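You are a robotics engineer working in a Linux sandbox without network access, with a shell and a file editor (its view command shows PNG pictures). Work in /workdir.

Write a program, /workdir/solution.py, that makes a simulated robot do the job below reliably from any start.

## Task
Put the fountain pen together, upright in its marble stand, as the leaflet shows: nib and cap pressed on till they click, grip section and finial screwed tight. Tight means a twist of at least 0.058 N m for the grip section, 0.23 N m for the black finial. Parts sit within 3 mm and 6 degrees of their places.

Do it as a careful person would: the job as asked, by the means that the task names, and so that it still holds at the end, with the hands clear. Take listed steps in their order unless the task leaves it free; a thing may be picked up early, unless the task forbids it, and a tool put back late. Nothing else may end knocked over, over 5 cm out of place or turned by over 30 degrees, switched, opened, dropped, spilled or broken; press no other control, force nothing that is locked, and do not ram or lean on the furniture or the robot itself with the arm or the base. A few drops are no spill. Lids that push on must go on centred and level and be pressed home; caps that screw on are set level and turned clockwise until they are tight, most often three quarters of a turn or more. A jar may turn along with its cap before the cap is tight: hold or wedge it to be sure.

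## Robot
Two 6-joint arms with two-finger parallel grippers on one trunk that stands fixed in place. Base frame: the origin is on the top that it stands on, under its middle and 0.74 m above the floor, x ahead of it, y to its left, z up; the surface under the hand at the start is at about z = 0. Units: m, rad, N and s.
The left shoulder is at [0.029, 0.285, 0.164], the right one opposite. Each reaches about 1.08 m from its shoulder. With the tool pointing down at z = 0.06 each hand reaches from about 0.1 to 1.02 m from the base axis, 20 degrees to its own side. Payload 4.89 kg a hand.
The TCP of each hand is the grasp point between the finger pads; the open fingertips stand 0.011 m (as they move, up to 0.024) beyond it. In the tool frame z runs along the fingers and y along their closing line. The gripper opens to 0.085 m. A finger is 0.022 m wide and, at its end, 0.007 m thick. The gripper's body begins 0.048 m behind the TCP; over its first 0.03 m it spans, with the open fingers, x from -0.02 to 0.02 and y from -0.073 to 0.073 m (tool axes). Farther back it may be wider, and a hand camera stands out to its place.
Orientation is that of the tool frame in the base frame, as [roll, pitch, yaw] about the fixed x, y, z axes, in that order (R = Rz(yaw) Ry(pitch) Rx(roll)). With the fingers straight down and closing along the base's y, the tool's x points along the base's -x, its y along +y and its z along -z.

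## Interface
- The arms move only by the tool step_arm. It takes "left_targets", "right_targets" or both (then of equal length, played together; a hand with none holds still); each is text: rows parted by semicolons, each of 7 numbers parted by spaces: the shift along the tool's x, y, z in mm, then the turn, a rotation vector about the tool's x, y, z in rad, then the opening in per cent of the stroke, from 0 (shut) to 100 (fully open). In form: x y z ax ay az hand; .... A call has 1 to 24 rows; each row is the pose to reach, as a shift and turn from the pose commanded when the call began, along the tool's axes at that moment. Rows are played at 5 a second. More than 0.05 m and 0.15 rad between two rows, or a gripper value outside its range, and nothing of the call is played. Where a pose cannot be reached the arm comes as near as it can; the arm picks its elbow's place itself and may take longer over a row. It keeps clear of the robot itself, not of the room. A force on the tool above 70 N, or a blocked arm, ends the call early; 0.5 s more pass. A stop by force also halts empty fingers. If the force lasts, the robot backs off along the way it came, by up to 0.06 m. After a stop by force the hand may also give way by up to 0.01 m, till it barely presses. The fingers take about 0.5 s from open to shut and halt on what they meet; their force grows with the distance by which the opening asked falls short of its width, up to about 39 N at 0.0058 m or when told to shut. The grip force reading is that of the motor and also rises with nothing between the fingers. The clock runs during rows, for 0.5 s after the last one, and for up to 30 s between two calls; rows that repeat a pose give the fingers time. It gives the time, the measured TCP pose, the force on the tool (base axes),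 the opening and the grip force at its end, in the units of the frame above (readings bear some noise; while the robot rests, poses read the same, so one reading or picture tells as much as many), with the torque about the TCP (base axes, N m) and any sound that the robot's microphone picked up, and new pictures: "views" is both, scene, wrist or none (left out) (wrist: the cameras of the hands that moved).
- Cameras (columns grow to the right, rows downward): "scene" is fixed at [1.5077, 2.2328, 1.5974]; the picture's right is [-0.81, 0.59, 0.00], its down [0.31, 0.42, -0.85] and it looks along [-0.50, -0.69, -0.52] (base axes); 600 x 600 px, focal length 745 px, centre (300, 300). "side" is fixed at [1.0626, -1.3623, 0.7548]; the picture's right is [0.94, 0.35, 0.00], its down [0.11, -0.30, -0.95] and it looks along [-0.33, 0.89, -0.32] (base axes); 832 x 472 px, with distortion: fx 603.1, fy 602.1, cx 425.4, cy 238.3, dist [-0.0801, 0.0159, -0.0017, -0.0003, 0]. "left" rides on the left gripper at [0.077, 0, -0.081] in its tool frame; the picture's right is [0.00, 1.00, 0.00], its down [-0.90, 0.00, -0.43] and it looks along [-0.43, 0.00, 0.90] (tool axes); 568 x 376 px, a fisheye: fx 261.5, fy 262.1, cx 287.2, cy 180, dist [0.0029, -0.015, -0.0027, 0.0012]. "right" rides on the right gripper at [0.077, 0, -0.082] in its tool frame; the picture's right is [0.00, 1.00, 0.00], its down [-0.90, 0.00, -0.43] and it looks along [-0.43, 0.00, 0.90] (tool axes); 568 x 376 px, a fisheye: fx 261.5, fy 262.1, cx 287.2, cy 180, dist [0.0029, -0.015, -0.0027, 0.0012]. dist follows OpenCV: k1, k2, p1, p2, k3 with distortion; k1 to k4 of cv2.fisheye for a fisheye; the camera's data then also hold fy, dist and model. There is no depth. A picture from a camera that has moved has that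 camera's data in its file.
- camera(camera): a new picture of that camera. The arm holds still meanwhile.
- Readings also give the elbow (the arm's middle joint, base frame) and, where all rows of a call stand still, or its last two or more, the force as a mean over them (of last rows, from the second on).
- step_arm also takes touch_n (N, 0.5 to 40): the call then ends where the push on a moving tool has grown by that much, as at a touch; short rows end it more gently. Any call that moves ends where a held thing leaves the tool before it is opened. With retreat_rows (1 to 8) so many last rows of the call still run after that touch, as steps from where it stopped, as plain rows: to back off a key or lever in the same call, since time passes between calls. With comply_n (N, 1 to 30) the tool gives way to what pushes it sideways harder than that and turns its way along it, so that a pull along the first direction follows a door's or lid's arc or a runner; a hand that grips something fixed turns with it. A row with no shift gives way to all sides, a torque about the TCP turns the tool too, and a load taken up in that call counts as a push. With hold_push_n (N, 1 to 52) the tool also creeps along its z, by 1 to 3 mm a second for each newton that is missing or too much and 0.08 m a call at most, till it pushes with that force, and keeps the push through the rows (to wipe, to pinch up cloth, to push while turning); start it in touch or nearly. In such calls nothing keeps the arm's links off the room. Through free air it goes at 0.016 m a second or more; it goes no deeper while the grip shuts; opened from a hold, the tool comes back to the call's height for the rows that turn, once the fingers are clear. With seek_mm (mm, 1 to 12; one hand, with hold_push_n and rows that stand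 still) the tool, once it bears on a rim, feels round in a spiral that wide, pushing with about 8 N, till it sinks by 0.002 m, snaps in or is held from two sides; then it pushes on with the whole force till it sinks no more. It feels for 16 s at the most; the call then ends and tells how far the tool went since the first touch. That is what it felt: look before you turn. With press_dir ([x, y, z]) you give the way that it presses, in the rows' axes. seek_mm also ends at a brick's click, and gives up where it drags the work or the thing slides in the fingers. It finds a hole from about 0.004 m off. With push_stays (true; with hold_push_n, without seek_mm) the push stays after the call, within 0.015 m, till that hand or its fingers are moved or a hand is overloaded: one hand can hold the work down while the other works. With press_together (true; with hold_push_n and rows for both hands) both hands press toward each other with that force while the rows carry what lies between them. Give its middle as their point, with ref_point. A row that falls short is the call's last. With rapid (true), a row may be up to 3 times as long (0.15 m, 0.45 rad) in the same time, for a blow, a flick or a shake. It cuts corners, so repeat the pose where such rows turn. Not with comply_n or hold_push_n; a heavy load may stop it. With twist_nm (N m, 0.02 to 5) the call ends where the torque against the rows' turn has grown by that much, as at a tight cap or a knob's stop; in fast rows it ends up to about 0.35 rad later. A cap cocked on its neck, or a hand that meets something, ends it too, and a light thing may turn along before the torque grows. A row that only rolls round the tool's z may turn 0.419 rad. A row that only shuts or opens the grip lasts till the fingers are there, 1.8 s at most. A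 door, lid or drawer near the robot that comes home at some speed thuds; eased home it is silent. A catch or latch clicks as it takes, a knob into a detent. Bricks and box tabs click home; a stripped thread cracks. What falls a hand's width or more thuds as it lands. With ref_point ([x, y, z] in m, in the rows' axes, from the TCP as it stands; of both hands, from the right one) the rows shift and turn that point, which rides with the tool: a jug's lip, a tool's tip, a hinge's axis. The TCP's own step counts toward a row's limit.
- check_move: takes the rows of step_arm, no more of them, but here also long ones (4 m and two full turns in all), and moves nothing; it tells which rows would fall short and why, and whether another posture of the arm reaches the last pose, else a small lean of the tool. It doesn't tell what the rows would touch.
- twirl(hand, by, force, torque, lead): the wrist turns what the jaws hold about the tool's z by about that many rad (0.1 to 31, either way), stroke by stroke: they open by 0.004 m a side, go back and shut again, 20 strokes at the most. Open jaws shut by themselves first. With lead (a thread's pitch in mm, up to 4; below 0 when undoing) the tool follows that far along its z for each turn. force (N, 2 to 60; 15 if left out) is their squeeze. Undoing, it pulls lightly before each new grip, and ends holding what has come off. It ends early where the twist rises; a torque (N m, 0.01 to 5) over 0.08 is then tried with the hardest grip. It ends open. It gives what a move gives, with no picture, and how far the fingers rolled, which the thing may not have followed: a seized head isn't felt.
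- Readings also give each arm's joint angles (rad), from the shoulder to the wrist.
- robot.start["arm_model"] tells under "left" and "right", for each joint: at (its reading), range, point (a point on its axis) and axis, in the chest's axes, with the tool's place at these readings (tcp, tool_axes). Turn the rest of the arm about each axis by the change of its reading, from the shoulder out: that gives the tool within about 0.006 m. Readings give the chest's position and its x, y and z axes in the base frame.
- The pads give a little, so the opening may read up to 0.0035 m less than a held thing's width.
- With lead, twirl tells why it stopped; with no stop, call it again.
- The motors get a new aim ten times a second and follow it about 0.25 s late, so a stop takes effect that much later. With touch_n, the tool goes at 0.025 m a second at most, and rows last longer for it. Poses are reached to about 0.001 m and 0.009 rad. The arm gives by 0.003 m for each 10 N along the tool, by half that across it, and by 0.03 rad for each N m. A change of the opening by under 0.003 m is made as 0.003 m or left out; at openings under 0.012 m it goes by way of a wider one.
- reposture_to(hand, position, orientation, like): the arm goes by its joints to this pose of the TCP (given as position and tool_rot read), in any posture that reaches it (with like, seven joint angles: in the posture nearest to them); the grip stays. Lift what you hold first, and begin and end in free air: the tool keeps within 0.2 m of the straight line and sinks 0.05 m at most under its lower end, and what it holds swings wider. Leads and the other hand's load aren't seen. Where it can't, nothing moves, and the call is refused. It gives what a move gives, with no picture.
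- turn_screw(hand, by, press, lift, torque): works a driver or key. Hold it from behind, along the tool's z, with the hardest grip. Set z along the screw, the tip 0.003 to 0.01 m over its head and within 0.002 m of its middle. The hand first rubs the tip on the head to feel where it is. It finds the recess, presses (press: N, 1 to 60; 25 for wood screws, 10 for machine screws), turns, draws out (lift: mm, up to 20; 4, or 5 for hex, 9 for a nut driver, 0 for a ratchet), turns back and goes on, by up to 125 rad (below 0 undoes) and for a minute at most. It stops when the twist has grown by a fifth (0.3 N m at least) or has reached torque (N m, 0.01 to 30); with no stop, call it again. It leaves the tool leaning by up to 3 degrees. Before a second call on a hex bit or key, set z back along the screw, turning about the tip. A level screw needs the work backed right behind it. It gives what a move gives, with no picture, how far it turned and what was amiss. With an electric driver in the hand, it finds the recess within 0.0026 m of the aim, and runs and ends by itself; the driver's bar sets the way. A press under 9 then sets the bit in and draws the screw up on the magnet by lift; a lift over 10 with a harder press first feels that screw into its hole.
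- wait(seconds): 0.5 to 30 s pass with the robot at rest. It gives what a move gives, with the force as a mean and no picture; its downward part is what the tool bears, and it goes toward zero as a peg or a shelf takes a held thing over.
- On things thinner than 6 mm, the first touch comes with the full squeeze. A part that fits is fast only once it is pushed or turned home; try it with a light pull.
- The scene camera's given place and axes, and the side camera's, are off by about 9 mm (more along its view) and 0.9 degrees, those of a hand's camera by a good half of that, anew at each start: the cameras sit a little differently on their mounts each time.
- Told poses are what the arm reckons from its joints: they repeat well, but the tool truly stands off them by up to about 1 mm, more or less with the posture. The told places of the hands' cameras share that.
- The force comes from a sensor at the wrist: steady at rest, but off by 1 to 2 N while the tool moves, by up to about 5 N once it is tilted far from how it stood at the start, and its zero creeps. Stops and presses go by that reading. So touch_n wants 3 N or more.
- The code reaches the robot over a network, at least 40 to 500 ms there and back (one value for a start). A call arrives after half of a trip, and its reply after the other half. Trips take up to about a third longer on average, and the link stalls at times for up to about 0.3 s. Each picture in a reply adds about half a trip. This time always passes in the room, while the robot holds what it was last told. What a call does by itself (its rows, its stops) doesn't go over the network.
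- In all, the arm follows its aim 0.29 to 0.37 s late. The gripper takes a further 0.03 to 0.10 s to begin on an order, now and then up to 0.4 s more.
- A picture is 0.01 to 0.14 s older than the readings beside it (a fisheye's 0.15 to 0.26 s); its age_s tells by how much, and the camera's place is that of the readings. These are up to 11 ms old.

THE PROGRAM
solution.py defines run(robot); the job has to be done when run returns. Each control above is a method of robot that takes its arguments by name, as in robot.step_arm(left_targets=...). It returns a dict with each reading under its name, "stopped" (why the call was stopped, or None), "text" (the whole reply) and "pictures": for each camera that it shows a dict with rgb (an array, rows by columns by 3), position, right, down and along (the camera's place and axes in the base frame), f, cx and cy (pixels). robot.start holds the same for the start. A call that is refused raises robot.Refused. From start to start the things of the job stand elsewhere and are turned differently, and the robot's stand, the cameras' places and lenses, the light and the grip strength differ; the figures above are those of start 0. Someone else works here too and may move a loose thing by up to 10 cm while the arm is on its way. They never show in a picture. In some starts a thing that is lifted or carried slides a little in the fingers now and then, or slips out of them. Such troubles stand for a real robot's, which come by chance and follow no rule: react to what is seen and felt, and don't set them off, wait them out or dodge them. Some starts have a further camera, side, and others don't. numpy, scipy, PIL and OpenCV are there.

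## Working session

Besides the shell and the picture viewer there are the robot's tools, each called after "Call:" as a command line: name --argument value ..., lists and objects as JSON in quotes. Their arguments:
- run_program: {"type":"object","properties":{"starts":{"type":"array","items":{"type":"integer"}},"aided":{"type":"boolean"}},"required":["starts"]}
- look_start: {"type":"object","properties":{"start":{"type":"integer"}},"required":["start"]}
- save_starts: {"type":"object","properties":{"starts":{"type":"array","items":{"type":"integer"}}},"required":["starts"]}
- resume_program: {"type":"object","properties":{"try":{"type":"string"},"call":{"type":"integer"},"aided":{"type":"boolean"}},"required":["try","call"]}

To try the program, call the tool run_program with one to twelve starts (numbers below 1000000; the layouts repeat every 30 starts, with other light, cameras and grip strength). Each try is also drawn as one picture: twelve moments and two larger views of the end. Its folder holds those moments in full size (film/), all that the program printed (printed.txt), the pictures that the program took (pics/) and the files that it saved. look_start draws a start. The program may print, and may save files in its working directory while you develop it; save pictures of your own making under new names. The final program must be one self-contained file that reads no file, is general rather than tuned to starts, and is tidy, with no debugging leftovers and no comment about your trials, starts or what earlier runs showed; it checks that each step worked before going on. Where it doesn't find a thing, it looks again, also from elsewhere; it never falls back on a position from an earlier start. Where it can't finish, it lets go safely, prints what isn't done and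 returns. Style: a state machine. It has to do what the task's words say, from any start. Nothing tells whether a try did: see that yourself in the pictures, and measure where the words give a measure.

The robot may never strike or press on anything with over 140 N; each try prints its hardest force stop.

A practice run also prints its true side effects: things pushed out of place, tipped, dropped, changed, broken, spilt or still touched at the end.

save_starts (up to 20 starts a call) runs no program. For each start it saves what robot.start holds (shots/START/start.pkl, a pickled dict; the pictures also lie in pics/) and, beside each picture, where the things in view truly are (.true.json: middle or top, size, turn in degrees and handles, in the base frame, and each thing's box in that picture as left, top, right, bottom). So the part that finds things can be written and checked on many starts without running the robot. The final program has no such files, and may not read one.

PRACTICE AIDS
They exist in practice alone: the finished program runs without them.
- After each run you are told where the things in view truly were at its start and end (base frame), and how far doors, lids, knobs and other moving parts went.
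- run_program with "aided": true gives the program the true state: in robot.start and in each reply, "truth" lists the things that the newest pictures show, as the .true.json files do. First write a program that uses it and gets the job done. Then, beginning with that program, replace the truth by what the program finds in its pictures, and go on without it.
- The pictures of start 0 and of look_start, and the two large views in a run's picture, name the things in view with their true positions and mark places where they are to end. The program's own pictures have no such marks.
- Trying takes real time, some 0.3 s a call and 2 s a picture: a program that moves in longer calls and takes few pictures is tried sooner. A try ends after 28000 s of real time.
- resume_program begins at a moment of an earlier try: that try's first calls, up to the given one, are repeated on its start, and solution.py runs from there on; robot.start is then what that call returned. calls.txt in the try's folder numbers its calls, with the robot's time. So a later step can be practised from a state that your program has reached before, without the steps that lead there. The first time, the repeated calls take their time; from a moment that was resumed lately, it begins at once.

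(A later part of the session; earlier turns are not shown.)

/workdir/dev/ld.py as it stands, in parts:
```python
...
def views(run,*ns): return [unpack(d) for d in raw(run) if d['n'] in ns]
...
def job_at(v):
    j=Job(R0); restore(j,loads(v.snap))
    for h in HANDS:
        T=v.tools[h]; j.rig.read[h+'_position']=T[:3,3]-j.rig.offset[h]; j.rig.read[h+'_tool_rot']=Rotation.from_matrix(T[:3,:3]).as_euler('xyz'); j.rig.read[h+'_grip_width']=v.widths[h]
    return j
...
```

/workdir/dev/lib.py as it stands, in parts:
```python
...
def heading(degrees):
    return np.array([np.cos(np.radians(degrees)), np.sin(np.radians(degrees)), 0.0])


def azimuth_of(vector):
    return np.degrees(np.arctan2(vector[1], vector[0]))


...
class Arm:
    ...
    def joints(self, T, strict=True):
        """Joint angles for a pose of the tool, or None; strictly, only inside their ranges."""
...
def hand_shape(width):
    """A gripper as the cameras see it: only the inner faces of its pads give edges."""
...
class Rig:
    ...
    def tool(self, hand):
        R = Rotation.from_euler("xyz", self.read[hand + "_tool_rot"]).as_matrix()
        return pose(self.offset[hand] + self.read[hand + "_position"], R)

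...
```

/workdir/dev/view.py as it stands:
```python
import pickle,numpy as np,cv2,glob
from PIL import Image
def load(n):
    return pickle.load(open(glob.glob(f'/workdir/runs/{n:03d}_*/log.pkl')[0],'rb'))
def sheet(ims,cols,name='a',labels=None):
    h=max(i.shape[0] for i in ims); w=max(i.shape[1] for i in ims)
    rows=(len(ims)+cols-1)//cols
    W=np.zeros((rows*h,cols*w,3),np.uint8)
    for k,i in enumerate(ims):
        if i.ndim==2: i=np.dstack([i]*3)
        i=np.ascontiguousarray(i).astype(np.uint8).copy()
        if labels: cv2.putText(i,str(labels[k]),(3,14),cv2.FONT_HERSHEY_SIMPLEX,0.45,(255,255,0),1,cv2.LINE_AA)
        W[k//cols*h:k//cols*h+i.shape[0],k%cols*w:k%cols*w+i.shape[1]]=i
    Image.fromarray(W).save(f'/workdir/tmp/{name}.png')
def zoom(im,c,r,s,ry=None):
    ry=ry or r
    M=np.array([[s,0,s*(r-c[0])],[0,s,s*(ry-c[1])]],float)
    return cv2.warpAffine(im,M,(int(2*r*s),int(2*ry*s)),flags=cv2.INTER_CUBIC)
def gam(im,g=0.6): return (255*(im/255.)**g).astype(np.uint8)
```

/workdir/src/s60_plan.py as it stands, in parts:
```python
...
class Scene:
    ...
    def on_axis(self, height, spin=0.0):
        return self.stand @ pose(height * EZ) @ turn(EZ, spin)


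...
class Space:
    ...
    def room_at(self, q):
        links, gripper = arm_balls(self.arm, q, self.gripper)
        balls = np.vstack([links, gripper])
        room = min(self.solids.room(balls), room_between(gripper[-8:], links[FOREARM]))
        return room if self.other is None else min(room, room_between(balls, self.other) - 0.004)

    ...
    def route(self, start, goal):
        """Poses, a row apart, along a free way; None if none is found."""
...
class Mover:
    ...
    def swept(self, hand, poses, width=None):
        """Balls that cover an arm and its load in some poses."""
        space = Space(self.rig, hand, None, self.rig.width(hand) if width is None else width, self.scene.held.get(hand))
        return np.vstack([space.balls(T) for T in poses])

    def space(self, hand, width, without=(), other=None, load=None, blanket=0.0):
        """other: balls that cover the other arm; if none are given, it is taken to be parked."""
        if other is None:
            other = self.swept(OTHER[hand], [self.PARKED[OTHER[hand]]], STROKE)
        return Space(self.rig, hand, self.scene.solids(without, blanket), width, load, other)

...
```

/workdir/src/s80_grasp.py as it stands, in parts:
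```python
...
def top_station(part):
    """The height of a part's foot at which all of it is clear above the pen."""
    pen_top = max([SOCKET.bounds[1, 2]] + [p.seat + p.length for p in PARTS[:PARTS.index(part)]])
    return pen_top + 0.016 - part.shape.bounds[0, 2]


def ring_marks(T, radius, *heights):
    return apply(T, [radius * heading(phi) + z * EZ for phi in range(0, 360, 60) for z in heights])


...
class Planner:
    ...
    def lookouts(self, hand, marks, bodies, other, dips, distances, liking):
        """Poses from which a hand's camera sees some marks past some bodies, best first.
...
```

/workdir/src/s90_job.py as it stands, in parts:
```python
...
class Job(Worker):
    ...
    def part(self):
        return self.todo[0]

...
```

```bash
cd /workdir; cat src/s90_job.py; cat dev/job.py dev/ld.py dev/build.py dev/ed.py dev/tl.py
```

```text
# ---------------------------------------------------------------------------
# The job, as a state machine: each state is a method that gives the next one
# ---------------------------------------------------------------------------

State = enum.Enum("State", "SURVEY NEXT SEARCH FIND PICK SHOVE LAY_DOWN CARRY ALIGN INSERT VERIFY "
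                           "PRESS FACE HOLD SCREW TIGHTEN INSPECT RECOVER GIVE_UP DONE")
# How often a state may come up for one part.
PATIENCE = collections.defaultdict(lambda: 12, {State.SURVEY: 4, State.SEARCH: 70, State.FIND: 25, State.ALIGN: 30})
# For the left hand, and mirrored for the right: x, y, z over the board, azimuth, lean, opening.
SURVEY_POSES = [(0.03, 0.2, 0.15, -90, 0, 0.085), (0.04, 0.06, 0.13, -140, 0, 0.03), (0.08, 0.1, 0.13, 0, 10, 0.05),
                (0.02, 0.16, 0.15, 90, 0, 0.015)]
SEARCH_SPOTS = grid([-0.11, 0.02, 0.15], [-0.36, -0.22, -0.075, 0.075, 0.22, 0.36], [0.0])


class Job(Worker):
    def __init__(self, robot):
        super().__init__(robot)
        self.todo = [None] + PARTS
        self.visits = collections.Counter()
        self.doubts = []
        self.trouble = None
        self.hand = self.spin = self.axis = self.lay = self.team = None
        self.spots, self.refuted = [], []

    @property
    def part(self):
        return self.todo[0]

    def run(self):
        state = State.SURVEY
        while state is not State.DONE:
            state = self.step(state)

    def step(self, state):
        self.visits[state] += 1
        if self.visits[state] > PATIENCE[state]:
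            self.trouble = f"{state.name.lower()} did not succeed; the last trouble: {self.trouble}"
            state = State.GIVE_UP
        try:
            return getattr(self, state.name.lower())()
        except Trouble as trouble:
            self.trouble = trouble
            return State.RECOVER

    def survey(self):
        """Find the board, calibrate the cameras on it, and note where the parts seem to be."""
        rig, scene, views = self.rig, self.scene, []
        for hand in HANDS:
            rise, spin = (0, 90) if self.visits[State.SURVEY] == 1 else (0.05, -50)
            rig.slide(hand, shifted(rig.tool(hand), rise * EZ) @ turn(EZ, spin * SIDE[hand]))
            rig.grey[hand] = None
            views.append(rig.look(hand, mat_points(pose([0.5, 0, MAT_TOP]))))
        scene.board = scene.stand = find_board(views)
        if scene.board is None:
            return State.SURVEY
        scene.loose = {part: scene.board @ part.holder for part in PARTS if part.holder is not None}
        for hand in HANDS:
            self.mover.park(OTHER[hand])
            for x, y, z, azimuth, lean, opening in SURVEY_POSES:
                tool = scene.board @ pose([x, y * SIDE[hand], z]) @ aimed(azimuth * SIDE[hand], lean)
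                if self.mover.try_go(hand, tool, opening):
                    views.append(self.look(hand))
        if calibrate(rig, scene, views).support()[0] < 0.4:
            return State.SURVEY
        scene.loose = {part: T for part, (merit, T) in locate(scene, views, PARTS).items() if merit > LIKELY}
        return State.NEXT

    def next(self):
        self.todo.pop(0)
        self.visits.clear()
        self.spots, self.refuted = [], []
        self.rig.heard = ""
        return State.FIND if self.todo else State.INSPECT

    def note(self, views, point, least):
        """Take from pictures of a place where the present part is, and the others that are near or unknown."""
        if not track_board(self.scene, views):
            raise Trouble("the board is not where it was")
        loose = self.scene.loose
        parts = [part for part in self.todo if part not in loose or np.linalg.norm(part.middle(loose[part]) - point) < 0.11]
        seen = locate(self.scene, views, parts)
        loose.pop(self.part, None)
        loose.update({part: T for part, (merit, T) in seen.items() if merit > (least if part is self.part else SURE)})

    def search(self):
        """Look over the board for the part, one place after the other."""
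        self.spots = self.spots or list(apply(self.scene.board, SEARCH_SPOTS))
        spot, toward = self.spots.pop(0), heading(137 * self.visits[State.SEARCH])
        view = self.view_of(spot, (0.2, 0.25), lambda along: 3 + along @ toward)
        if view:
            self.note([view], spot, LIKELY)
        place = self.scene.loose.get(self.part)
        if place is not None and sum(apart(self.part, place, T) < 0.015 for T in self.refuted) > self.visits[State.SEARCH] // 18:
            del self.scene.loose[self.part]
        return State.FIND if self.part in self.scene.loose else State.SEARCH

    def search_near(self, point):
        self.spots = sorted([point * [1, 1, 0] + MAT_TOP * EZ, *apply(self.scene.board, SEARCH_SPOTS)],
                            key=lambda spot: np.linalg.norm(spot - point))
        return State.SEARCH

    def find(self):
        """Look closely, from two sides, at where the part is thought to be."""
        part, scene = self.part, self.scene
        if part not in scene.loose and part not in scene.untouched:
            return State.SEARCH
        thought, views = scene.loose[part] if part in scene.loose else scene.board @ part.holder, []
        point = part.middle(thought)
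        toward = heading(azimuth_of(thought[:3, 2]) + 45 + 110 * self.visits[State.FIND])
        for _ in range(2):
            views.append(self.view_of(point, (0.15, 0.18), lambda along: 1.2 + along @ toward))
            if views[-1] is None:
                raise Trouble(f"no camera gets near the {part.name}")
            toward = np.cross(EZ, unit(point - views[-1].T[:3, 3]))
        self.note(views, point, SURE if self.visits[State.FIND] < 4 else LIKELY)
        if part in scene.loose:
            return State.PICK if apart(part, scene.loose[part], thought) < 0.03 else State.FIND
        self.refuted.append(thought)
        return State.SEARCH if self.spots else self.search_near(point)

    def pick(self):
        """Take the part so that it can go onto the pen; failing that, just so as to lay it down better."""
        part, planner = self.part, self.planner
        self.lay = self.scene.loose[part]
        self.spots = []
        direct = best_first(itertools.islice(planner.direct(part, self.lay, {}), 12))
        pinches = itertools.islice(planner.reachable(part, planner.pinches(part, self.lay)), 6)
        for grasp in itertools.chain(direct[:4], pinches):
            if self.mover.go(grasp.hand, backed(grasp.tool, HOVER), grasp.opening):
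                self.hand = grasp.hand
                self.take(part, grasp)
                return State.CARRY if grasp.style else State.LAY_DOWN
        return State.SHOVE

    def shove(self):
        raise Trouble("no grasp")

    def lay_down(self):
        """Lay the part in an open place, turned so that it can be grasped well."""
        part, hold = self.scene.held[self.hand]
        for P in itertools.islice(self.planner.resting_places(self.hand, part, hold, self.lay, {}), 6):
            if self.mover.go(self.hand, shifted(P @ inv(hold), 0.03 * EZ)):
                self.set_down(self.hand, P)
                return State.FIND
        raise Trouble(f"there is no place to lay the {part.name} down")

    def carry(self):
        """Bring the part over the pen, and the other hand to where it sees both."""
        rig, scene, hand = self.rig, self.scene, self.hand
        part, hold = scene.held[hand]
        for _, self.spin in self.planner.spins(hand, part, hold)[:6]:
            tools = [scene.on_axis(z, self.spin) @ inv(hold) for z in (part.entry + 0.005, part.release, top_station(part))]
            if self.mover.go(hand, tools[2]):
                sight = azimuth_of(scene.stand[:3, 3] - (tools[0] @ MOUNT)[:3, 3])
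                marks = ring_marks(scene.on_axis(part.entry), part.width / 2, -0.006, 0.008)
                self.post(hand, tools + [backed(tools[1], HOVER)], rig.width(hand), marks,
                          lambda along: 0.6 + abs(along @ heading(sight + 90)))
                return State.ALIGN
        return State.LAY_DOWN

    def align(self):
        """See how the part sits in the hand and over the pen, and bring it into line just above it."""
        rig, scene, hand = self.rig, self.scene, self.hand
        part, hold = scene.held[hand]
        middle = apply(hold, part.zone.mean() * EZ)
        slides = [np.zeros(6)] + [sign * np.r_[way] for sign in (1, -1)
                                  for way in ((0, 0, 0.006, 0, 0, 0), (0.006, 0, 0, 0, 0, 0), (0, 0, 0, 0, 0.3, 0))]
        fit = self.fit_pen(hand, part, [about(middle, six) @ hold for six in slides])
        if not self.holding(hand):
            raise Trouble(f"the {part.name} has slipped out")
        if fit.support_of(part)[0] < SEEN:
            return State.LAY_DOWN
        scene.held[hand], self.axis = (part, fit.hold), fit.axis
        height = (inv(fit.axis) @ rig.tool(hand) @ fit.hold)[2, 3]

        def tool_at(z, aside=0.0):
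            return fit.axis @ turn(EZ, self.spin) @ pose([aside, 0, z]) @ inv(fit.hold)

        if angle(fit.hold[:3, 2], hold[:3, 2]) > 8 or apart(part, fit.hold, hold) > 0.004:
            rig.shift(hand, max(top_station(part) - height, 0) * EZ)
            return State.CARRY
        if height > part.entry + 0.009:
            aside = 0.0015 if part is CLIP else 0.0
            rig.slide(hand, tool_at(height, aside))
            self.carefully(hand, rig.slide(hand, tool_at(part.entry + 0.005, aside), 0.004, touch_n=6))
            return State.ALIGN
        rig.settle(hand, tool_at(part.entry + 0.003), fit.hold[:3, 3])
        return State.INSERT

    def insert(self):
        """Lower the part onto the pen, and let go if it has gone on."""
        rig, scene, hand = self.rig, self.scene, self.hand
        part, hold = scene.held[hand]

        def height():
            return (inv(self.axis) @ rig.tool(hand) @ hold)[2, 3]

        rig.shift(hand, (part.release - height()) * self.axis[:3, 2], 0.002, touch_n=8)
        if not self.holding(hand):
            raise Trouble(f"the {part.name} has slipped out")
        if height() > part.release + 0.0025:
            rig.shift(hand, (part.entry + 0.005 - height()) * self.axis[:3, 2])
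            return State.ALIGN if self.visits[State.INSERT] % 3 else State.LAY_DOWN
        scene.pen[part] = pose(height() * EZ) @ turn(EZ, self.spin)
        del scene.held[hand]
        self.let_go(hand, part.width + GAPE)
        return State.VERIFY

    def verify(self):
        """See that the part sits on the pen, as low and straight as it should before it is fastened."""
        part, scene = self.part, self.scene
        rest, left_at = part.seat + part.thread + (MM if part.thread or part.pushes else 0) * bool(part.pushes), scene.pen[part]
        guesses = [shifted(left_at, (rest - left_at[2, 3]) * EZ)] + [left_at] * bool(abs(left_at[2, 3] - rest) > 0.003)
        fit = self.fit_pen(self.hand, part, guesses, enough=1)
        T = fit.pen[part]
        if fit.support_of(part)[0] < SEEN:
            del scene.pen[part]
            return self.search_near(scene.stand[:3, 3])
        if T[2, 3] > rest + 0.0025 or angle(T[:3, 2], EZ) > 10:
            del scene.pen[part]
            scene.loose[part] = fit.axis @ T
            return State.PICK
        scene.pen[part] = pose(rest * EZ) @ turn(EZ, spin_of(T))
        return State.PRESS if part.pushes else State.HOLD if part.thread else State.FACE if part.front else State.NEXT

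    def turner(self, part, by):
        """Choose the hand and azimuth from which to turn a part of the pen by so much; gives the azimuth and turn."""
        for hand in (self.hand, OTHER[self.hand]):
            for other in (self.mover.swept(OTHER[hand], [self.rig.tool(OTHER[hand])]), None):
                way = self.planner.twist(hand, part, np.arange(0, 360, 10), by, other)
                if way and abs(way[1]) >= min(abs(by), 60):
                    self.hand = hand
                    return way
        raise Trouble(f"no hand gets over the {part.name}")

    def press(self):
        """Press the part on, harder each time, till it clicks."""
        part, rig = self.part, self.rig
        azimuth, _ = self.turner(part, 0)
        self.hover(self.hand, part, azimuth)
        self.seize(self.hand, part, azimuth, self.fit_pen(self.hand, part, [self.scene.pen[part]]).axis)
        clicked = False
        for force in part.pushes:
            rig.rows(self.hand, [pose()] * 8, hold_push_n=force)
            clicked = "snap" in rig.heard or "click" in rig.heard
            if clicked:
                break
        rig.rows(self.hand, [pose()] * 5, hold_push_n=2)
        self.release(self.hand, part)
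        if not clicked and self.visits[State.PRESS] < 3:
            return State.PRESS
        self.doubts += [f"the {part.name} did not click"] * (not clicked)
        self.scene.pen[part][2, 3] = part.seat
        return State.FACE if part.front else State.NEXT

    def face(self):
        """Turn the nib or the clip toward the front; once the finial is on, the whole pen."""
        part, scene = self.part, self.scene
        shown = part if part.front else CLIP
        first = self.visits[State.FACE] == 1
        azimuth, by = self.turner(part, -spin_of(scene.pen[shown]))
        self.hover(self.hand, part, azimuth)
        if first:
            waiting, gripping = self.over(part, azimuth)
            tools = [waiting] + [gripping @ turn(EZ, spin) for spin in np.linspace(0, -by, 5)]
            best = EY if shown is NIB else EX
            self.post(self.hand, tools, part.width, ring_marks(scene.on_axis(0.142), 0.006, -0.006, 0.012),
                      lambda along: 0.1 + abs(along @ best) ** 2 * (shown is NIB or along[0] < 0))
        spins = (0, 40, -40, 80, -80, 130, -130, 180) if first else (0, 15, -15)
        fit = self.fit_pen(self.hand, shown, [scene.pen[shown] @ turn(EZ, spin) for spin in spins], enough=1)
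        spin = spin_of(fit.pen[shown])
        scene.pen[shown] = pose(shown.seat * EZ) @ turn(EZ, spin)
        if abs(spin) < 1.5 or self.visits[State.FACE] > 5:
            self.doubts += [f"the {shown.name} faces {spin:.0f} degrees off the front"] * bool(abs(spin) > 5)
            return State.NEXT
        azimuth, by = self.turner(part, -spin)
        self.hover(self.hand, part, azimuth)
        self.seize(self.hand, part, azimuth, fit.axis)
        done, _ = self.roll(self.hand, -by, 10)
        self.release(self.hand, part)
        scene.pen[shown] = scene.pen[shown] @ turn(EZ, -done)
        return State.FACE

    def hold(self):
        """Hold the pen from the side, so that it can't turn along while the part is screwed on."""
        base = COUNTERHOLD[self.part][0]
        for hand in HANDS:
            self.mover.park(hand)
        for holder, H, way in self.planner.teams(self.part)[:6]:
            if self.mover.try_go(holder, backed(self.scene.stand @ H, 0.04), base.width + 2 * GAPE):
                self.hand, self.team = OTHER[holder], way
                self.hover(self.hand, self.part, way[0])
                axis = self.fit_pen(holder, self.part, [self.scene.pen[self.part]]).axis
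                self.reach(holder, axis @ H)
                self.grip(holder, base.width)
                return State.SCREW
        raise Trouble(f"no hand gets to hold the {base.name}")

    def screw(self):
        """Screw the part down by two turns or so, or till it is snug."""
        part, hand, (azimuth, by) = self.part, self.hand, self.team
        fit = self.fit_pen(hand, part, [self.scene.pen[part]])
        if fit.support_of(part)[0] < SEEN:
            raise Trouble(f"the {part.name} is not seen on the pen")
        height = np.clip(fit.pen[part][2, 3], part.seat, part.seat + part.thread)
        self.scene.pen[part] = pose(height * EZ)
        self.seize(hand, part, azimuth, fit.axis)
        turned = 0
        while True:
            done, snug = self.stroke(hand, part, -by, 20, 0.1)
            turned += done
            if snug or turned > 720:
                break
            self.rig.jaws(hand, 0)
        height = max(height - PITCH * turned / 360, part.seat)
        self.scene.pen[part] = pose(height * EZ)
        if snug and height < part.seat + 0.002:
            return State.TIGHTEN
        self.release(hand, part)
        return State.SCREW

    def tighten(self):
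        """Turn on slowly till the twist is well over what is asked."""
        part, hand, tight = self.part, self.hand, False
        for twist in part.torques:
            self.rig.jaws(hand, 0)
            tight = self.stroke(hand, part, min(-self.team[1], 60), 2.6, twist)[1]
            if tight:
                break
        self.release(hand, part)
        if not tight and self.visits[State.TIGHTEN] < 3:
            return State.SCREW
        self.doubts += [f"the {part.name} may not be tight"] * (not tight)
        self.scene.pen[part] = pose(part.seat * EZ)
        self.let_go(OTHER[hand], self.rig.width(OTHER[hand]) + 2 * GAPE, 0.04)
        return State.FACE if part is FINIAL else State.NEXT

    def inspect(self):
        """Take the hands away, and tell what could not be made sure of."""
        for hand in HANDS + HANDS[:1]:
            self.mover.park(hand)
        print("Not done: " + "; ".join(self.doubts) + "." if self.doubts else "The pen is put together.")
        return State.DONE

    def recover(self):
        """After a step that failed: free the hands, and go on from what is known of the part."""
        rig, scene, part = self.rig, self.scene, self.part
        if part is None:
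            return State.SURVEY
        for hand in HANDS:
            if hand not in scene.held and rig.opening[hand] == 0:
                self.let_go(hand, rig.width(hand) + GAPE, 0.04)
        if self.hand in scene.held:
            place = rig.tool(self.hand) @ scene.held[self.hand][1]
            rig.shift(self.hand, 0.03 * EZ)
            if self.holding(self.hand):
                return State.CARRY
            del scene.held[self.hand]
            return self.search_near(part.middle(place))
        return State.VERIFY if part in scene.pen else State.FIND

    def give_up(self):
        print("Not done:", self.trouble)
        return State.DONE


def run(robot):
    Job(robot).run()
"""dev wrapper: logging, truth, state pickles.  solution.py: exec(open(job.py)); run=make(...)"""
import sys; sys.path.insert(0,'/workdir/dev')
import build, pickle, time, glob, os, traceback, copy, io
exec(build.source())
np.set_printoptions(precision=4, suppress=True, linewidth=170)
NAMES={'barrel':'pen barrel','ink cartridge':'ink cartridge','gold band':'gold band','grip section':'grip section','gold nib':'gold nib','cap':'teal pen cap','pocket clip':'pocket clip','black finial':'black finial'}
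class Pk(pickle.Pickler):
    def persistent_id(s,o):
        if isinstance(o,Part): return ('part',o.name)
        if isinstance(o,State): return ('state',o.name)
class Unpk(pickle.Unpickler):
    def persistent_load(s,i): return State[i[1]] if i[0]=='state' else next(p for p in PARTS if p.name==i[1])
SKIP=('rig','scene','mover','planner','n','log','t0','out','full','stop','truths','quiet')
def snapshot(j):
    return dict(job={k:(str(v) if isinstance(v,Trouble) else v) for k,v in j.__dict__.items() if k not in SKIP and isinstance(v,(list,dict,tuple,str,int,float,np.ndarray,np.number,type(None),Trouble,set))},
        scene=dict(j.scene.__dict__),rig={k:v for k,v in j.rig.__dict__.items() if k in('offset','mount','grey','opening','heard')},n=j.n)
def dumps(o):
    f=io.BytesIO(); Pk(f).dump(o); return f.getvalue()
def loads(b): return Unpk(io.BytesIO(b)).load()
def restore(j,d):
    j.__dict__.update(d['job']); j.scene.__dict__.update(d['scene']); j.rig.__dict__.update(d['rig']); j.n=d['n']
_locate,_refine,_calibrate,_track=locate,refine,calibrate,track_board
def track_board(scene,views):
    b=scene.board; r=_track(scene,views)
    if J and (not r or b is not scene.board): J.say('  BOARD',r,((scene.board-b)[:2,3]*1e3).round(1))
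    return r
J=None
def locate(scene,views,parts):
    r=_locate(scene,views,parts)
    if J: J.say('  seen '+', '.join('%s %.2f%s'%(p.name[-4:],m,J.err(p,T)) for p,(m,T) in r.items() if m>0.2 or p is J.part))
    return r
def calibrate(rig,scene,views):
    f=_calibrate(rig,scene,views)
    if J: J.say('  cal %.2f n%d'%(f.support()[0],len(views)),scene.board[:2,3],'off',(f.x[3:6]*1e3).round(1),(f.x[12:15]*1e3).round(1))
    return f
class Dev(Job):
    maxsearch,maxrecover=8,4
    def __init__(s,robot,stop=None):
        global J
        super().__init__(robot); J=s; s.n=0; s.log=[]; s.out=open('log.txt','w'); s.stop=stop; s.truths={}; s.full=[]; s.t0=time.time()
        call,look=s.rig.call,s.rig.look
        def counted(name,**k):
            s.n+=1; r=call(name,**k)
            for t in r.get('truth') or []: s.truths[t['name']]=t
            if r.get('stopped') or r.get('heard'):
                h='left' if 'left_targets' in k else 'right'
                s.say('  #%d %s %s F%s T%s w%.1f'%(s.n,(r.get('stopped') or '')[:60],r.get('heard') or '',r[h+'_contact_force'],r[h+'_wrist_torque'],r[h+'_grip_width']*1e3))
            return r
        def looked(h,pts):
            v=look(h,pts); d=dict(v.__dict__); d.update(rgb=v.rgb.astype(np.uint8),image=None,maps=None,broad=None,grey=s.rig.grey[h],tools=dict(v.tools),n=s.n,truth=s.rig.read.get('truth'),tag=s.full[-1][0],snap=dumps(snapshot(s)))
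            s.log.append((v,d)); return v
        s.rig.call,s.rig.look=counted,looked
    def say(s,*a): print(*a,file=s.out,flush=True)
    def err(s,p,T):
        t=s.truths.get(NAMES[p.name])
        return '' if t is None else '(%.0f)'%(np.linalg.norm(p.middle(T)[:2]-t['centre'][:2])*1e3)
    def fit_pen(s,hand,part,guesses,*a,**k):
        before=s.scene.stand; f=super().fit_pen(hand,part,guesses,*a,**k); held=part not in s.scene.pen
        T=inv(f.axis)@f.tool@f.hold if held else f.pen[part]; t=s.truths.get(NAMES[part.name])
        txt=''
        if held: D=inv(s.scene.held[hand][1])@f.hold; txt='dhold %s %.0f'%((D[:3,3]*1e3).round(1),angle(D[:3,2],EZ))
        s.say('  fit #%d %.2f/%d all %.2f'%(s.n,*f.support_of(part),f.support()[0]),(T[:3,3]*1e3).round(1),'tilt %.1f spin %.0f'%(angle(T[:3,2],EZ),spin_of(T)),txt,'st',((s.scene.stand-before)[:2,3]*1e3).round(1),
              '' if t is None else 'TRUE z%.0f t%s y%s'%(t['foot_top_z'][0]*1e3-9,t['tilt'],t['yaw']-90))
        return f
    def take(s,part,g):
        s.say('  grasp %s %.1f %s open %.0f'%(g.hand,g.merit,g.style and tuple(round(float(x),4) for x in g.style),g.opening*1e3)); super().take(part,g); s.say('  w%.1f'%(s.rig.width(g.hand)*1e3))
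    def step(s,state):
        name=s.todo[0].name[-4:].strip() if s.todo and s.todo[0] else ''
        s.full.append((name+' '+state.name,s.n,dumps((state,snapshot(s)))))
        if (s.stop and s.stop(s,state)) or s.visits[State.SEARCH]>s.maxsearch or s.visits[State.RECOVER]>s.maxrecover: s.say('STOP'); print('DEV STOP',s.full[-1][0]); return State.DONE
        s.say('%s %s #%d t%.0f r%.0f'%(name,state.name,s.n,s.rig.read['clock'],time.time()-s.t0))
        r=super().step(state)
        if r is State.RECOVER: s.say('  TROUBLE',s.trouble)
        return r
    def go(s,state):
        try:
            while state is not State.DONE: state=s.step(state)
        except Exception: s.say(traceback.format_exc()); print(traceback.format_exc()[-700:])
        for v,d in s.log: d['T']=v.T
        pickle.dump([d for v,d in s.log],open('views.pkl','wb')); pickle.dump(dict(states=s.full,start={k:s.rig.robot.start[k] for k in('arm_model','chest position')}),open('states.pkl','wb'))
        odd=collections.Counter(t for t,_,_ in s.full if t.split()[-1] in('RECOVER','SEARCH','LAY_DOWN','SHOVE','GIVE_UP'))
        print('calls',s.n,'clock %.0f real %.0f'%(s.rig.read['clock'],time.time()-s.t0),dict(odd))
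def make(resume=None,stop=None):
    def run(robot):
        state=State.SURVEY
        if resume:
            D=pickle.load(open(glob.glob(f'/workdir/runs/{resume[0]}*/states.pkl')[0],'rb'))
            for k,v in D['start'].items(): robot.start.setdefault(k,v)
        j=Dev(robot,stop)
        if resume:
            state,d=loads([b for t,n,b in D['states'] if n==resume[1]][0]); restore(j,d)
        j.go(state)
    return run
"""offline loader for Job runs"""
exec(open('/workdir/dev/job.py').read())
from view import sheet,zoom,gam
from PIL import Image
def unpack(d):
    v=View.__new__(View); v.__dict__.update(d); v.tools=dict(v.tools); v.rgb=v.rgb.astype(np.float32); v.develop(v.grey); return v
def raw(run): return pickle.load(open(glob.glob(f'/workdir/runs/{run}*/views.pkl')[0],'rb'))
def views(run,*ns): return [unpack(d) for d in raw(run) if d['n'] in ns]
st0=pickle.load(open('/workdir/shots/0/start.pkl','rb'))
class R0: start=st0
def job_at(v):
    j=Job(R0); restore(j,loads(v.snap))
    for h in HANDS:
        T=v.tools[h]; j.rig.read[h+'_position']=T[:3,3]-j.rig.offset[h]; j.rig.read[h+'_tool_rot']=Rotation.from_matrix(T[:3,:3]).as_euler('xyz'); j.rig.read[h+'_grip_width']=v.widths[h]
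    return j
def draw(v,fitted,rest=(),c=None,r=None,s=2,span=2,g=0.8,ry=None,cam=None):
    kept=v.T; v.T=v.T if cam is None else cam
    if c is None: c=v.size/2; r=c[0]; ry=c[1]
    elif len(c)==3: c=v.project(np.array(c))
    ry=ry or r; im=gam(zoom(v.rgb.astype(np.uint8),c,r,s,ry),g)
    if len(fitted):
      o,loc,pix,n,i,ou=expected_edges(v,list(fitted)+list(rest),len(fitted))
      if len(o):
        f,cl=seek_edges(v,pix,n,i,ou,span)
        for p,q,k in zip(pix,pix+f[:,None]*n,cl):
            P=(p-c+[r,ry])*s; Q=(q-c+[r,ry])*s
            cv2.circle(im,tuple((P*16).astype(int)),10,(255,0,0) if k>0 else (255,0,255),-1,cv2.LINE_AA,4)
            if k>0: cv2.line(im,tuple((P*16).astype(int)),tuple((Q*16).astype(int)),(0,255,0),1,cv2.LINE_AA,4)
    v.T=kept; return im
def tru(v,part): return next((t for t in v.truth or [] if t['name']==NAMES[part.name]),None)
import glob
def source(upto='s99'):
    return ''.join(open(f).read() for f in sorted(glob.glob('/workdir/src/s*.py')) if f.split('/')[-1][:3] <= upto)
def write_lib():
    open('/workdir/dev/lib.py','w').write(source())
if __name__=='__main__':
    write_lib()
def sub(p,old,new):
    p='/workdir/src/'+p if '/' not in p else p
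    s=open(p).read(); assert s.count(old)==1,(p,s.count(old),old); open(p,'w').write(s.replace(old,new))
def between(p,a,b,new):
    p='/workdir/src/'+p if '/' not in p else p
    s=open(p).read(); i=s.index(a); j=s.index(b,i) if b else len(s); open(p,'w').write(s[:i]+new+s[j:])
import pickle,sys,glob
V=pickle.load(open(glob.glob(f'/workdir/runs/{sys.argv[1]}*/views.pkl')[0],'rb')); last={}
for d in V:
    ch=[]
    for t in d['truth'] or []:
        if len(sys.argv)>2 and not any(w in t['name'] for w in sys.argv[2:]): continue
        k=(t['centre'],t['yaw'],t['tilt']); o=last.get(t['name'])
        if o is None or max(abs(a-b) for a,b in zip(o[0],k[0]))>0.0015 or abs(o[1]-k[1])>2: ch.append('%s %s y%s t%s'%(t['name'][-6:],*k)); last[t['name']]=k
    if ch: print(d['n'],d['tag'],d['hand'][0],'|'.join(ch))
```

```bash
cd /workdir; ls runs | tail -5; cat runs/026*/log.txt | cut -c1-200; nproc; free -g
```

```text
022_start0
023_start0
024_start0
025_start0
026_start0
 SURVEY #0 t0 r0
  cal 0.83 n10 [ 0.5054 -0.0002] off [-0.1 -0.4  0.1] [ 0.   0.4 -0.5]
  seen rrel 0.88(0), nial 0.87(0), tion 0.82(0),  nib 0.76(0), cap 0.74(1), idge 0.73(0), clip 0.72(0), band 0.52(0)
 NEXT #22 t45 r59
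rrel FIND #22 t45 r59
  seen band 0.89(2), rrel 0.83(1), idge 0.66(1), clip 0.60(0)
rrel PICK #26 t64 r78
  grasp right 3.3 (0.0, 0.0, 0.048, 0.011) open 25
  w15.1
rrel CARRY #32 t81 r95
rrel ALIGN #35 t92 r113
  fit #37 0.69/114 all 0.72 [-0.3  0.3 67.5] tilt 0.2 spin -0 dhold [-0.3 -0.1 -0.3] 0 st [0.3 0.1] TRUE z68 t0 y0.0
rrel ALIGN #39 t95 r119
  fit #41 0.68/114 all 0.73 [-0.3  0.2 57.1] tilt 0.2 spin -0 dhold [ 0.1 -0.2  0.4] 0 st [ 0.2 -0.1] TRUE z58 t0 y0.0
rrel INSERT #45 t99 r127
rrel VERIFY #48 t106 r136
  fit #50 0.77/126 all 0.76 [ 0.1  0.3 25. ] tilt 0.6 spin -0  st [ 0.1 -0.2] TRUE z26 t0 y0.0
rrel NEXT #50 t106 r138
idge FIND #50 t106 r138
  seen idge 0.64(0)
idge PICK #55 t120 r153
  grasp right 3.0 (0.0, 0.0, 0.057, 0.011) open 16
  w7.3
idge CARRY #61 t130 r165
idge ALIGN #64 t145 r186
  fit #66 0.62/75 all 0.76 [ -0.2  -0.8 119.6] tilt 0.1 spin 0 dhold [ 0.1 -0.5 -0.1] 0 st [-0.3 -0.1] TRUE z120 t0 y0.0
idge ALIGN #68 t148 r191
  fit #70 0.64/75 all 0.76 [ -0.6  -0.5 110.1] tilt 1.0 spin -0 dhold [-0.7 -0.6  0.2] 1 st [ 0.1 -0.1] TRUE z110 t0 y0.0
idge INSERT #72 t150 r197
idge VERIFY #76 t160 r218
  fit #78 0.47/14 all 0.77 [-0.  -0.  38.8] tilt 0.3 spin -0  st [-0.2 -0.1] TRUE z38 t0 y11.0
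idge NEXT #78 t160 r220
band FIND #78 t160 r220
  seen clip 0.57(1), band 0.48(1)
band PICK #82 t169 r231
  grasp right 3.4 (0.0, 0.0, -0.002, 0.011) open 28
  w18.9
band CARRY #88 t180 r244
band ALIGN #92 t194 r269
  fit #94 0.82/77 all 0.74 [-184.4 -291.   485. ] tilt 1.3 spin -165 dhold [-1.4  0.4 -2.1] 1 st [-0.5  0.1] TRUE z488 t0 y-165.0
band ALIGN #101 t224 r315
  fit #103 0.59/76 all 0.72 [ -0.3  -1.  120.5] tilt 3.4 spin -0 dhold [ 0.7 -0.3  4.1] 4 st [0.6 0.5] TRUE z121 t1 y0.0
band CARRY #104 t227 r322
band ALIGN #109 t245 r349
  fit #111 0.77/75 all 0.78 [-184.6 -291.7  487.1] tilt 1.0 spin -165 dhold [-0.9  0.3 -1.6] 3 st [-0.  -0.7] TRUE z491 t0 y-165.0
band ALIGN #118 t275 r390
  fit #120 0.57/63 all 0.72 [  1.1  -0.4 117.9] tilt 4.4 spin 0 dhold [ 1.1 -0.4  1.9] 4 st [0.3 0.7] TRUE z118 t1 y0.0
band INSERT #127 t283 r404
band VERIFY #130 t289 r411
  fit #132 0.73/46 all 0.78 [ 0.2  0.  91.1] tilt 0.4 spin 0  st [-0.2 -0.2] TRUE z92 t0 y0.0
band NEXT #132 t289 r413
tion FIND #132 t289 r413
  seen tion 0.77(0)
tion PICK #138 t303 r428
  grasp left 2.6 (75.0, 180.0, 0.001, 0.0055) open 24
  w14.9
tion CARRY #144 t315 r443
tion ALIGN #148 t329 r470
  fit #150 0.86/88 all 0.75 [  0.8   1.4 125.6] tilt 2.4 spin -130 dhold [-0.5  0.  -1. ] 2 st [-1.  -0.2] TRUE z125 t3 y-24.0
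tion ALIGN #152 t332 r478
  fit #154 0.71/70 all 0.72 [ -0.1  -0.  115.8] tilt 0.4 spin -130 dhold [ 0.2  0.  -0.2] 0 st [-0.2  0.2] TRUE z116 t1 y-24.0
tion INSERT #161 t339 r493
  #162 stopped in row 7 (left hand): the force on the tool changed   F[0.3, -2.1, 3.8] T[0.13, -0.17, -0.13] w14.9
tion ALIGN #163 t342 r501
  fit #165 0.75/72 all 0.73 [  0.1   0.4 115.6] tilt 0.5 spin -130 dhold [-0.2  0.   0.2] 0 st [-0.1 -0.1] TRUE z116 t1 y-25.0
tion INSERT #167 t345 r508
tion VERIFY #170 t350 r517
  fit #172 0.75/131 all 0.78 [  0.    0.  101.8] tilt 0.4 spin -130  st [ 0.  -0.4] TRUE z102 t0 y-24.0
tion HOLD #172 t350 r519
  fit #179 0.83/123 all 0.81 [  0.   -0.2 101.8] tilt 0.3 spin -130  st [-0.2 -0.7] TRUE z102 t0 y-24.0
tion SCREW #182 t377 r546
  fit #184 0.88/133 all 0.83 [ -0.1  -0.1 102. ] tilt 0.7 spin -130  st [0.8 0.9] TRUE z102 t0 y-24.0
tion SCREW #224 t440 r798
  fit #226 0.84/130 all 0.80 [ 0.   0.1 99.4] tilt 0.2 spin -0  st [0.3 0.2] TRUE z100 t0 y-106.0
  #261 stopped in row 4 (right hand): the torque grew by the amount  F[-1.4, 0.9, -0.7] T[-0.16, -0.1, -0.04] w15.1
tion TIGHTEN #263 t495 r1007
  #265 stopped in row 5 (right hand): the torque grew by the amount  F[0.4, 0.3, 0.0] T[0.02, -0.06, -0.1] w15.1
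tion NEXT #271 t507 r1039
nib FIND #271 t507 r1039
  seen  nib 0.71(0)
nib PICK #276 t520 r1051
  grasp left 2.6 (90.0, 180.0, 0.0095, 0.0032) open 19
  TROUBLE the left jaws shut to 0.0 mm, not 9.8
nib RECOVER #283 t533 r1065
nib FIND #283 t533 r1065
  seen  nib 0.75(0)
nib FIND #287 t541 r1073
  seen  nib 0.69(1)
nib PICK #293 t561 r1093
  grasp left 2.6 (90.0, 180.0, 0.0095, 0.0032) open 19
  w10.0
nib CARRY #299 t574 r1106
nib ALIGN #303 t588 r1123
  fit #305 0.67/85 all 0.73 [ -0.1   0.9 140.8] tilt 0.7 spin -20 dhold [ 0.2  0.7 -0.7] 0 st [-0.6 -0.5] TRUE z141 t1 y-25.0
nib ALIGN #307 t591 r1129
  fit #309 0.71/84 all 0.74 [ -0.2   0.1 131.2] tilt 0.4 spin -20 dhold [ 0.1  0.2 -0.3] 0 st [0.1 0.1] TRUE z132 t1 y-25.0
nib INSERT #316 t598 r1140
nib VERIFY #319 t602 r1146
  fit #321 0.84/147 all 0.83 [ -0.2  -0.2 117.9] tilt 0.2 spin -21  st [-0.3  0.1] TRUE z118 t0 y-21.0
nib PRESS #321 t602 r1149
  fit #327 0.94/18 all 0.74 [ -0.   -0.1 117.7] tilt 0.3 spin -20  st [0.3 0.5] TRUE z118 t0 y-21.0
  #332  snap F[0.1, 0.3, 12.8] T[0.05, 0.16, 0.0] w10.5
nib FACE #335 t631 r1184
  fit #340 0.67/64 all 0.76 [  0.1   0.2 116.7] tilt 1.1 spin -16  st [-0.1  0.3] TRUE z117 t0 y-21.0
nib FACE #354 t661 r1218
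  fit #357 0.62/59 all 0.74 [  0.   -0.  116.6] tilt 0.1 spin -7  st [-0.2 -0. ] TRUE z117 t0 y-5.0
nib FACE #368 t679 r1239
  fit #371 0.57/56 all 0.74 [ -0.    0.1 116.7] tilt 0.3 spin 4  st [-0.1 -0. ] TRUE z117 t0 y1.0
nib FACE #382 t697 r1261
  fit #385 0.61/58 all 0.75 [ -0.    0.  116.8] tilt 0.1 spin -2  st [ 0.2 -0.1] TRUE z117 t0 y-2.0
nib FACE #399 t717 r1284
  fit #402 0.59/59 all 0.74 [ -0.    0.1 116.6] tilt 0.1 spin 1  st [0.1 0.2] TRUE z117 t0 y0.0
nib NEXT #402 t719 r1288
cap FIND #402 t719 r1288
  seen cap 0.66(1)
cap PICK #406 t728 r1298
  grasp left 3.2 (45.0, 0.0, 0.04, 0.008) open 28
  w19.7
cap CARRY #413 t747 r1318
cap ALIGN #416 t757 r1332
  fit #418 0.89/107 all 0.75 [ -0.3   0.2 171. ] tilt 0.5 spin 30 dhold [-0.7  0.1 -0.6] 0 st [ 0.6 -0.3] TRUE z171 t0 y-212.0
cap ALIGN #420 t761 r1339
  fit #422 0.81/107 all 0.76 [ -0.2  -0.4 132.7] tilt 0.6 spin 30 dhold [ 0.5  0.1 -0.4] 0 st [ 0.3 -0. ] TRUE z133 t1 y-212.0
cap INSERT #426 t766 r1347
cap VERIFY #429 t773 r1358
  fit #431 0.78/202 all 0.78 [-0.1  0.2 98.6] tilt 0.4 spin 30  st [ 0.1 -0.2] TRUE z99 t0 y-212.0
cap PRESS #431 t773 r1360
  fit #434 0.76/197 all 0.76 [-0.   0.2 98.7] tilt 0.6 spin 30  st [0.1 0.3] TRUE z99 t0 y-212.0
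  #443  snap F[-0.8, 0.5, 21.6] T[0.11, 0.21, 0.01] w19.7
cap NEXT #446 t798 r1390
clip FIND #446 t798 r1390
  seen clip 0.66(0)
clip PICK #452 t816 r1407
  grasp right 2.9 (55.0, 0.0, -0.0015, 0.008) open 28
  w19.2
clip CARRY #458 t829 r1420
clip ALIGN #462 t844 r1441
  fit #464 0.73/100 all 0.78 [  2.    0.6 232.2] tilt 2.4 spin 9 dhold [0.7 0.7 1.7] 3 st [-0.6 -0.2] TRUE z192 t1 y8.0
clip ALIGN #466 t850 r1449
  fit #468 0.69/84 all 0.77 [  1.4   0.6 178.2] tilt 1.1 spin 10 dhold [-0.2 -0.2 -0.4] 2 st [ 0.1 -0.1] TRUE z138 t2 y9.0
clip INSERT #472 t854 r1457
clip VERIFY #475 t859 r1463
  fit #477 0.96/136 all 0.86 [ -0.1  -0.1 161.7] tilt 0.4 spin 12  st [0.2 0.1] TRUE z122 t0 y12.0
clip FACE #477 t859 r1466
  fit #481 0.89/151 all 0.83 [  0.1  -0.1 162. ] tilt 0.3 spin 13  st [-0.8 -0.2] TRUE z122 t0 y12.0
clip FACE #495 t890 r1501
  fit #498 0.85/148 all 0.81 [ -0.   -0.2 162.1] tilt 0.1 spin 0  st [ 0.1 -0.1] TRUE z122 t0 y0.0
clip NEXT #498 t892 r1507
nial FIND #498 t892 r1507
  seen nial 0.77(1)
nial PICK #503 t906 r1520
  grasp right 3.0 (0.0, 0.0, 0.003, 0.011) open 27
  w18.4
nial CARRY #511 t925 r1539
nial ALIGN #514 t937 r1555
  fit #516 0.82/61 all 0.79 [ -0.9  -0.  190.1] tilt 1.3 spin 0 dhold [-0.2 -0.   0.6] 1 st [0.9 0.1] TRUE z190 t0 y-135.0
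nial ALIGN #518 t940 r1561
  fit #520 0.85/58 all 0.79 [  0.1   0.3 179. ] tilt 0.4 spin -0 dhold [ 0.2 -0.1  0.2] 0 st [0.  0.5] TRUE z178 t1 y-136.0
nial INSERT #527 t948 r1574
nial VERIFY #530 t953 r1581
  fit #532 0.75/99 all 0.80 [  0.1  -0.2 172.8] tilt 0.1 spin 0  st [-0.1 -0.2] TRUE z173 t0 y-136.0
nial HOLD #532 t953 r1583
  fit #540 0.66/76 all 0.78 [ -0.1  -0.2 172.9] tilt 0.4 spin -0  st [-1. -1.] TRUE z173 t0 y-136.0
nial SCREW #543 t983 r1611
  fit #545 0.58/72 all 0.71 [  0.1  -0.4 172.7] tilt 0.2 spin -0  st [0.4 0.4] TRUE z173 t0 y-136.0
nial SCREW #575 t1036 r1809
  fit #577 0.63/79 all 0.71 [  0.2  -0.2 170.5] tilt 0.1 spin -0  st [ 0.  -0.2] TRUE z171 t0 y-216.0
nial SCREW #605 t1087 r2035
  fit #607 0.53/65 all 0.67 [ -0.   -0.2 166.7] tilt 0.5 spin 0  st [0.1 0.3] TRUE z168 t1 y64.0
  #627 stopped in row 5 (right hand): the torque grew by the amount  F[-0.2, 1.8, 0.4] T[-0.42, 0.11, -0.07] w18.4
nial TIGHTEN #629 t1125 r2216
  #631 stopped in row 20 (right hand): the torque grew by the amoun  F[-0.6, 0.3, -0.1] T[-0.06, -0.07, -0.18] w18.1
nial FACE #637 t1141 r2290
  fit #641 0.81/99 all 0.80 [ -0.6  -0.1 161.9] tilt 0.6 spin -7  st [-0.1  0.3] TRUE z122 t0 y-7.0
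nial FACE #652 t1166 r2323
  fit #655 0.89/77 all 0.81 [ -0.6  -0.1 161.8] tilt 0.2 spin -0  st [0.1 0.1] TRUE z122 t0 y-1.0
nial NEXT #655 t1168 r2328
 INSPECT #655 t1168 r2328
2
               total        used        free      shared  buff/cache   available
Mem:               3           0           3           0           0           3
Swap:              0           0           0
```

```bash
cd /workdir/dev; cat > p1.py <<'E'
exec(open('/workdir/dev/ld.py').read())
V=views('026',93,94,86,87,85,84)
for v in V: print(v.n,v.tag,v.hand)
D=pickle.load(open(glob.glob('/workdir/runs/026*/states.pkl')[0],'rb'))
E
python p1.py; sed -n 80,96p ../runs/026_start0/calls.txt | cut -c1-260; ls ../runs/026_start0; cat off.py
```

```text
84 band PICK right
93 band ALIGN left
94 band ALIGN right
80 163.9 s camera
81 168.6 s step_arm
82 168.7 s camera
83 172.7 s step_arm
84 172.8 s camera
85 173.8 s step_arm
86 176.9 s step_arm
87 178.3 s step_arm
88 179.8 s step_arm
89 182.9 s step_arm
90 190.4 s step_arm
91 191.5 s step_arm
92 194.1 s step_arm
93 194.2 s camera
94 194.3 s camera
95 199.7 s step_arm
96 201.8 s step_arm
calls.txt
film
film.png
log.txt
pics
printed.txt
solution.py
states.pkl
views.pkl
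from vdev import *
import json,glob,time,re
NAMES={'barrel':'pen barrel','ink cartridge':'ink cartridge','gold band':'gold band','grip section':'grip section','gold nib':'gold nib','cap':'teal pen cap','pocket clip':'pocket clip','black finial':'black finial'}
def truth(s):
    d={}
    for f in glob.glob(f'/workdir/shots/{s%30}/pics/*.true.json'):
        for t in json.load(open(f))['things']: d[t['name']]=t
    return d
def unpack(d):
    v=View.__new__(View); v.__dict__.update(d); v.tools=dict(v.tools); v.rgb=v.rgb.astype(np.float32); v.develop(v.grey); return v
class FakeRig:
    def __init__(s): s.offset={h:np.zeros(3) for h in HANDS}; s.mount={h:MOUNT for h in HANDS}
def survey(path):
    V=[unpack(d) for d in pickle.load(open(path+'/views.pkl','rb'))][:10]
    scene=Scene(); scene.board=find_board(V[:2]); rig=FakeRig(); calibrate(rig,scene,V)
    for p in PARTS:
        if p.holder is not None: scene.place[p]=scene.board@p.holder
    return V,scene,rig
```

```bash
cd /workdir/dev; cat > p1.py <<'E'
exec(open('/workdir/dev/ld.py').read())
V=views('026',82,93,94,102,103)
for v in V: print(v.n,v.tag,v.hand,{h:v.tools[h][:3,3] for h in HANDS})
v0=V[0]; v=V[3]
j=job_at(v)
# right hand over pen with band, left hand where it was before
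print(j.scene.held.keys())
import time
hand='right'; part,hold=j.scene.held[hand]
tools=[j.scene.on_axis(z,j.spin)@inv(hold) for z in (part.entry+0.005,part.release,top_station(part))]
T=v0.tools['left']; j.rig.read['left_position']=T[:3,3]-j.rig.offset['left']; j.rig.read['left_tool_rot']=Rotation.from_matrix(T[:3,:3]).as_euler('xyz')
sight = azimuth_of(j.scene.stand[:3, 3] - (tools[0] @ MOUNT)[:3, 3])
marks = ring_marks(j.scene.on_axis(part.entry), part.width / 2, -0.006, 0.008)
other=j.mover.swept(hand,tools+[j.rig.tool(hand)],0.03)
pl=j.planner.lookouts('left',marks,[(hand_shape(0.019),tools[0])],other,(12,22,35),(0.11,0.13,0.16,0.2),lambda along: 0.6 + abs(along @ heading(sight + 90)))
sp=j.mover.space('left',STROKE,other=j.mover.swept(hand,[j.rig.tool(hand)]),blanket=BLANKET)
print('start q',sp.arm.joints(T,False),sp.room_at(sp.arm.joints(T,False)))
for G in itertools.islice(pl,6):
    t=time.time(); w=sp.route(T,G); print(G[:3,3],sp.arm.joints(G),w and len(w),'%.1f'%(time.time()-t))
E
python p1.py
```

```text
82 band FIND right {'left': array([0.5165, 0.0492, 0.104 ]), 'right': array([ 0.4723, -0.1129,  0.087 ])}
93 band ALIGN left {'left': array([0.5044, 0.0674, 0.0977]), 'right': array([ 0.3202, -0.2897,  0.52  ])}
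94 band ALIGN right {'left': array([0.5044, 0.0674, 0.0977]), 'right': array([ 0.3202, -0.2897,  0.52  ])}
102 band ALIGN left {'left': array([0.5043, 0.0674, 0.0979]), 'right': array([ 0.5059, -0.0005,  0.1501])}
103 band ALIGN right {'left': array([0.5043, 0.0674, 0.0979]), 'right': array([ 0.5059, -0.0005,  0.1501])}
dict_keys(['right'])
start q [0.0961 0.7385 1.4714 0.9492 0.6591 1.2075] 0.014786965505414175
[0.5168 0.0983 0.116 ] [-0.0544  0.6106  2.4241  3.8538  0.5016  1.4389] None 0.4
[0.4402 0.1117 0.0991] [-0.103   0.7886  2.633   4.3652  0.5047  2.5762] 30 0.3
[0.5296 0.0762 0.1169] [0.0595 0.4203 2.3558 3.4148 0.7236 1.3588] None 0.3
[0.4909 0.098  0.116 ] [0.0449 0.666  2.5211 4.2828 0.8007 1.7816] 33 0.1
[0.4574 0.0819 0.2116] [ 0.0152  0.2726  2.5649  3.857   0.6119 -0.4664] 41 0.3
[0.504  0.0678 0.0973] [0.1351 0.7306 1.4158 1.018  0.8741 1.3113] None 0.2
```

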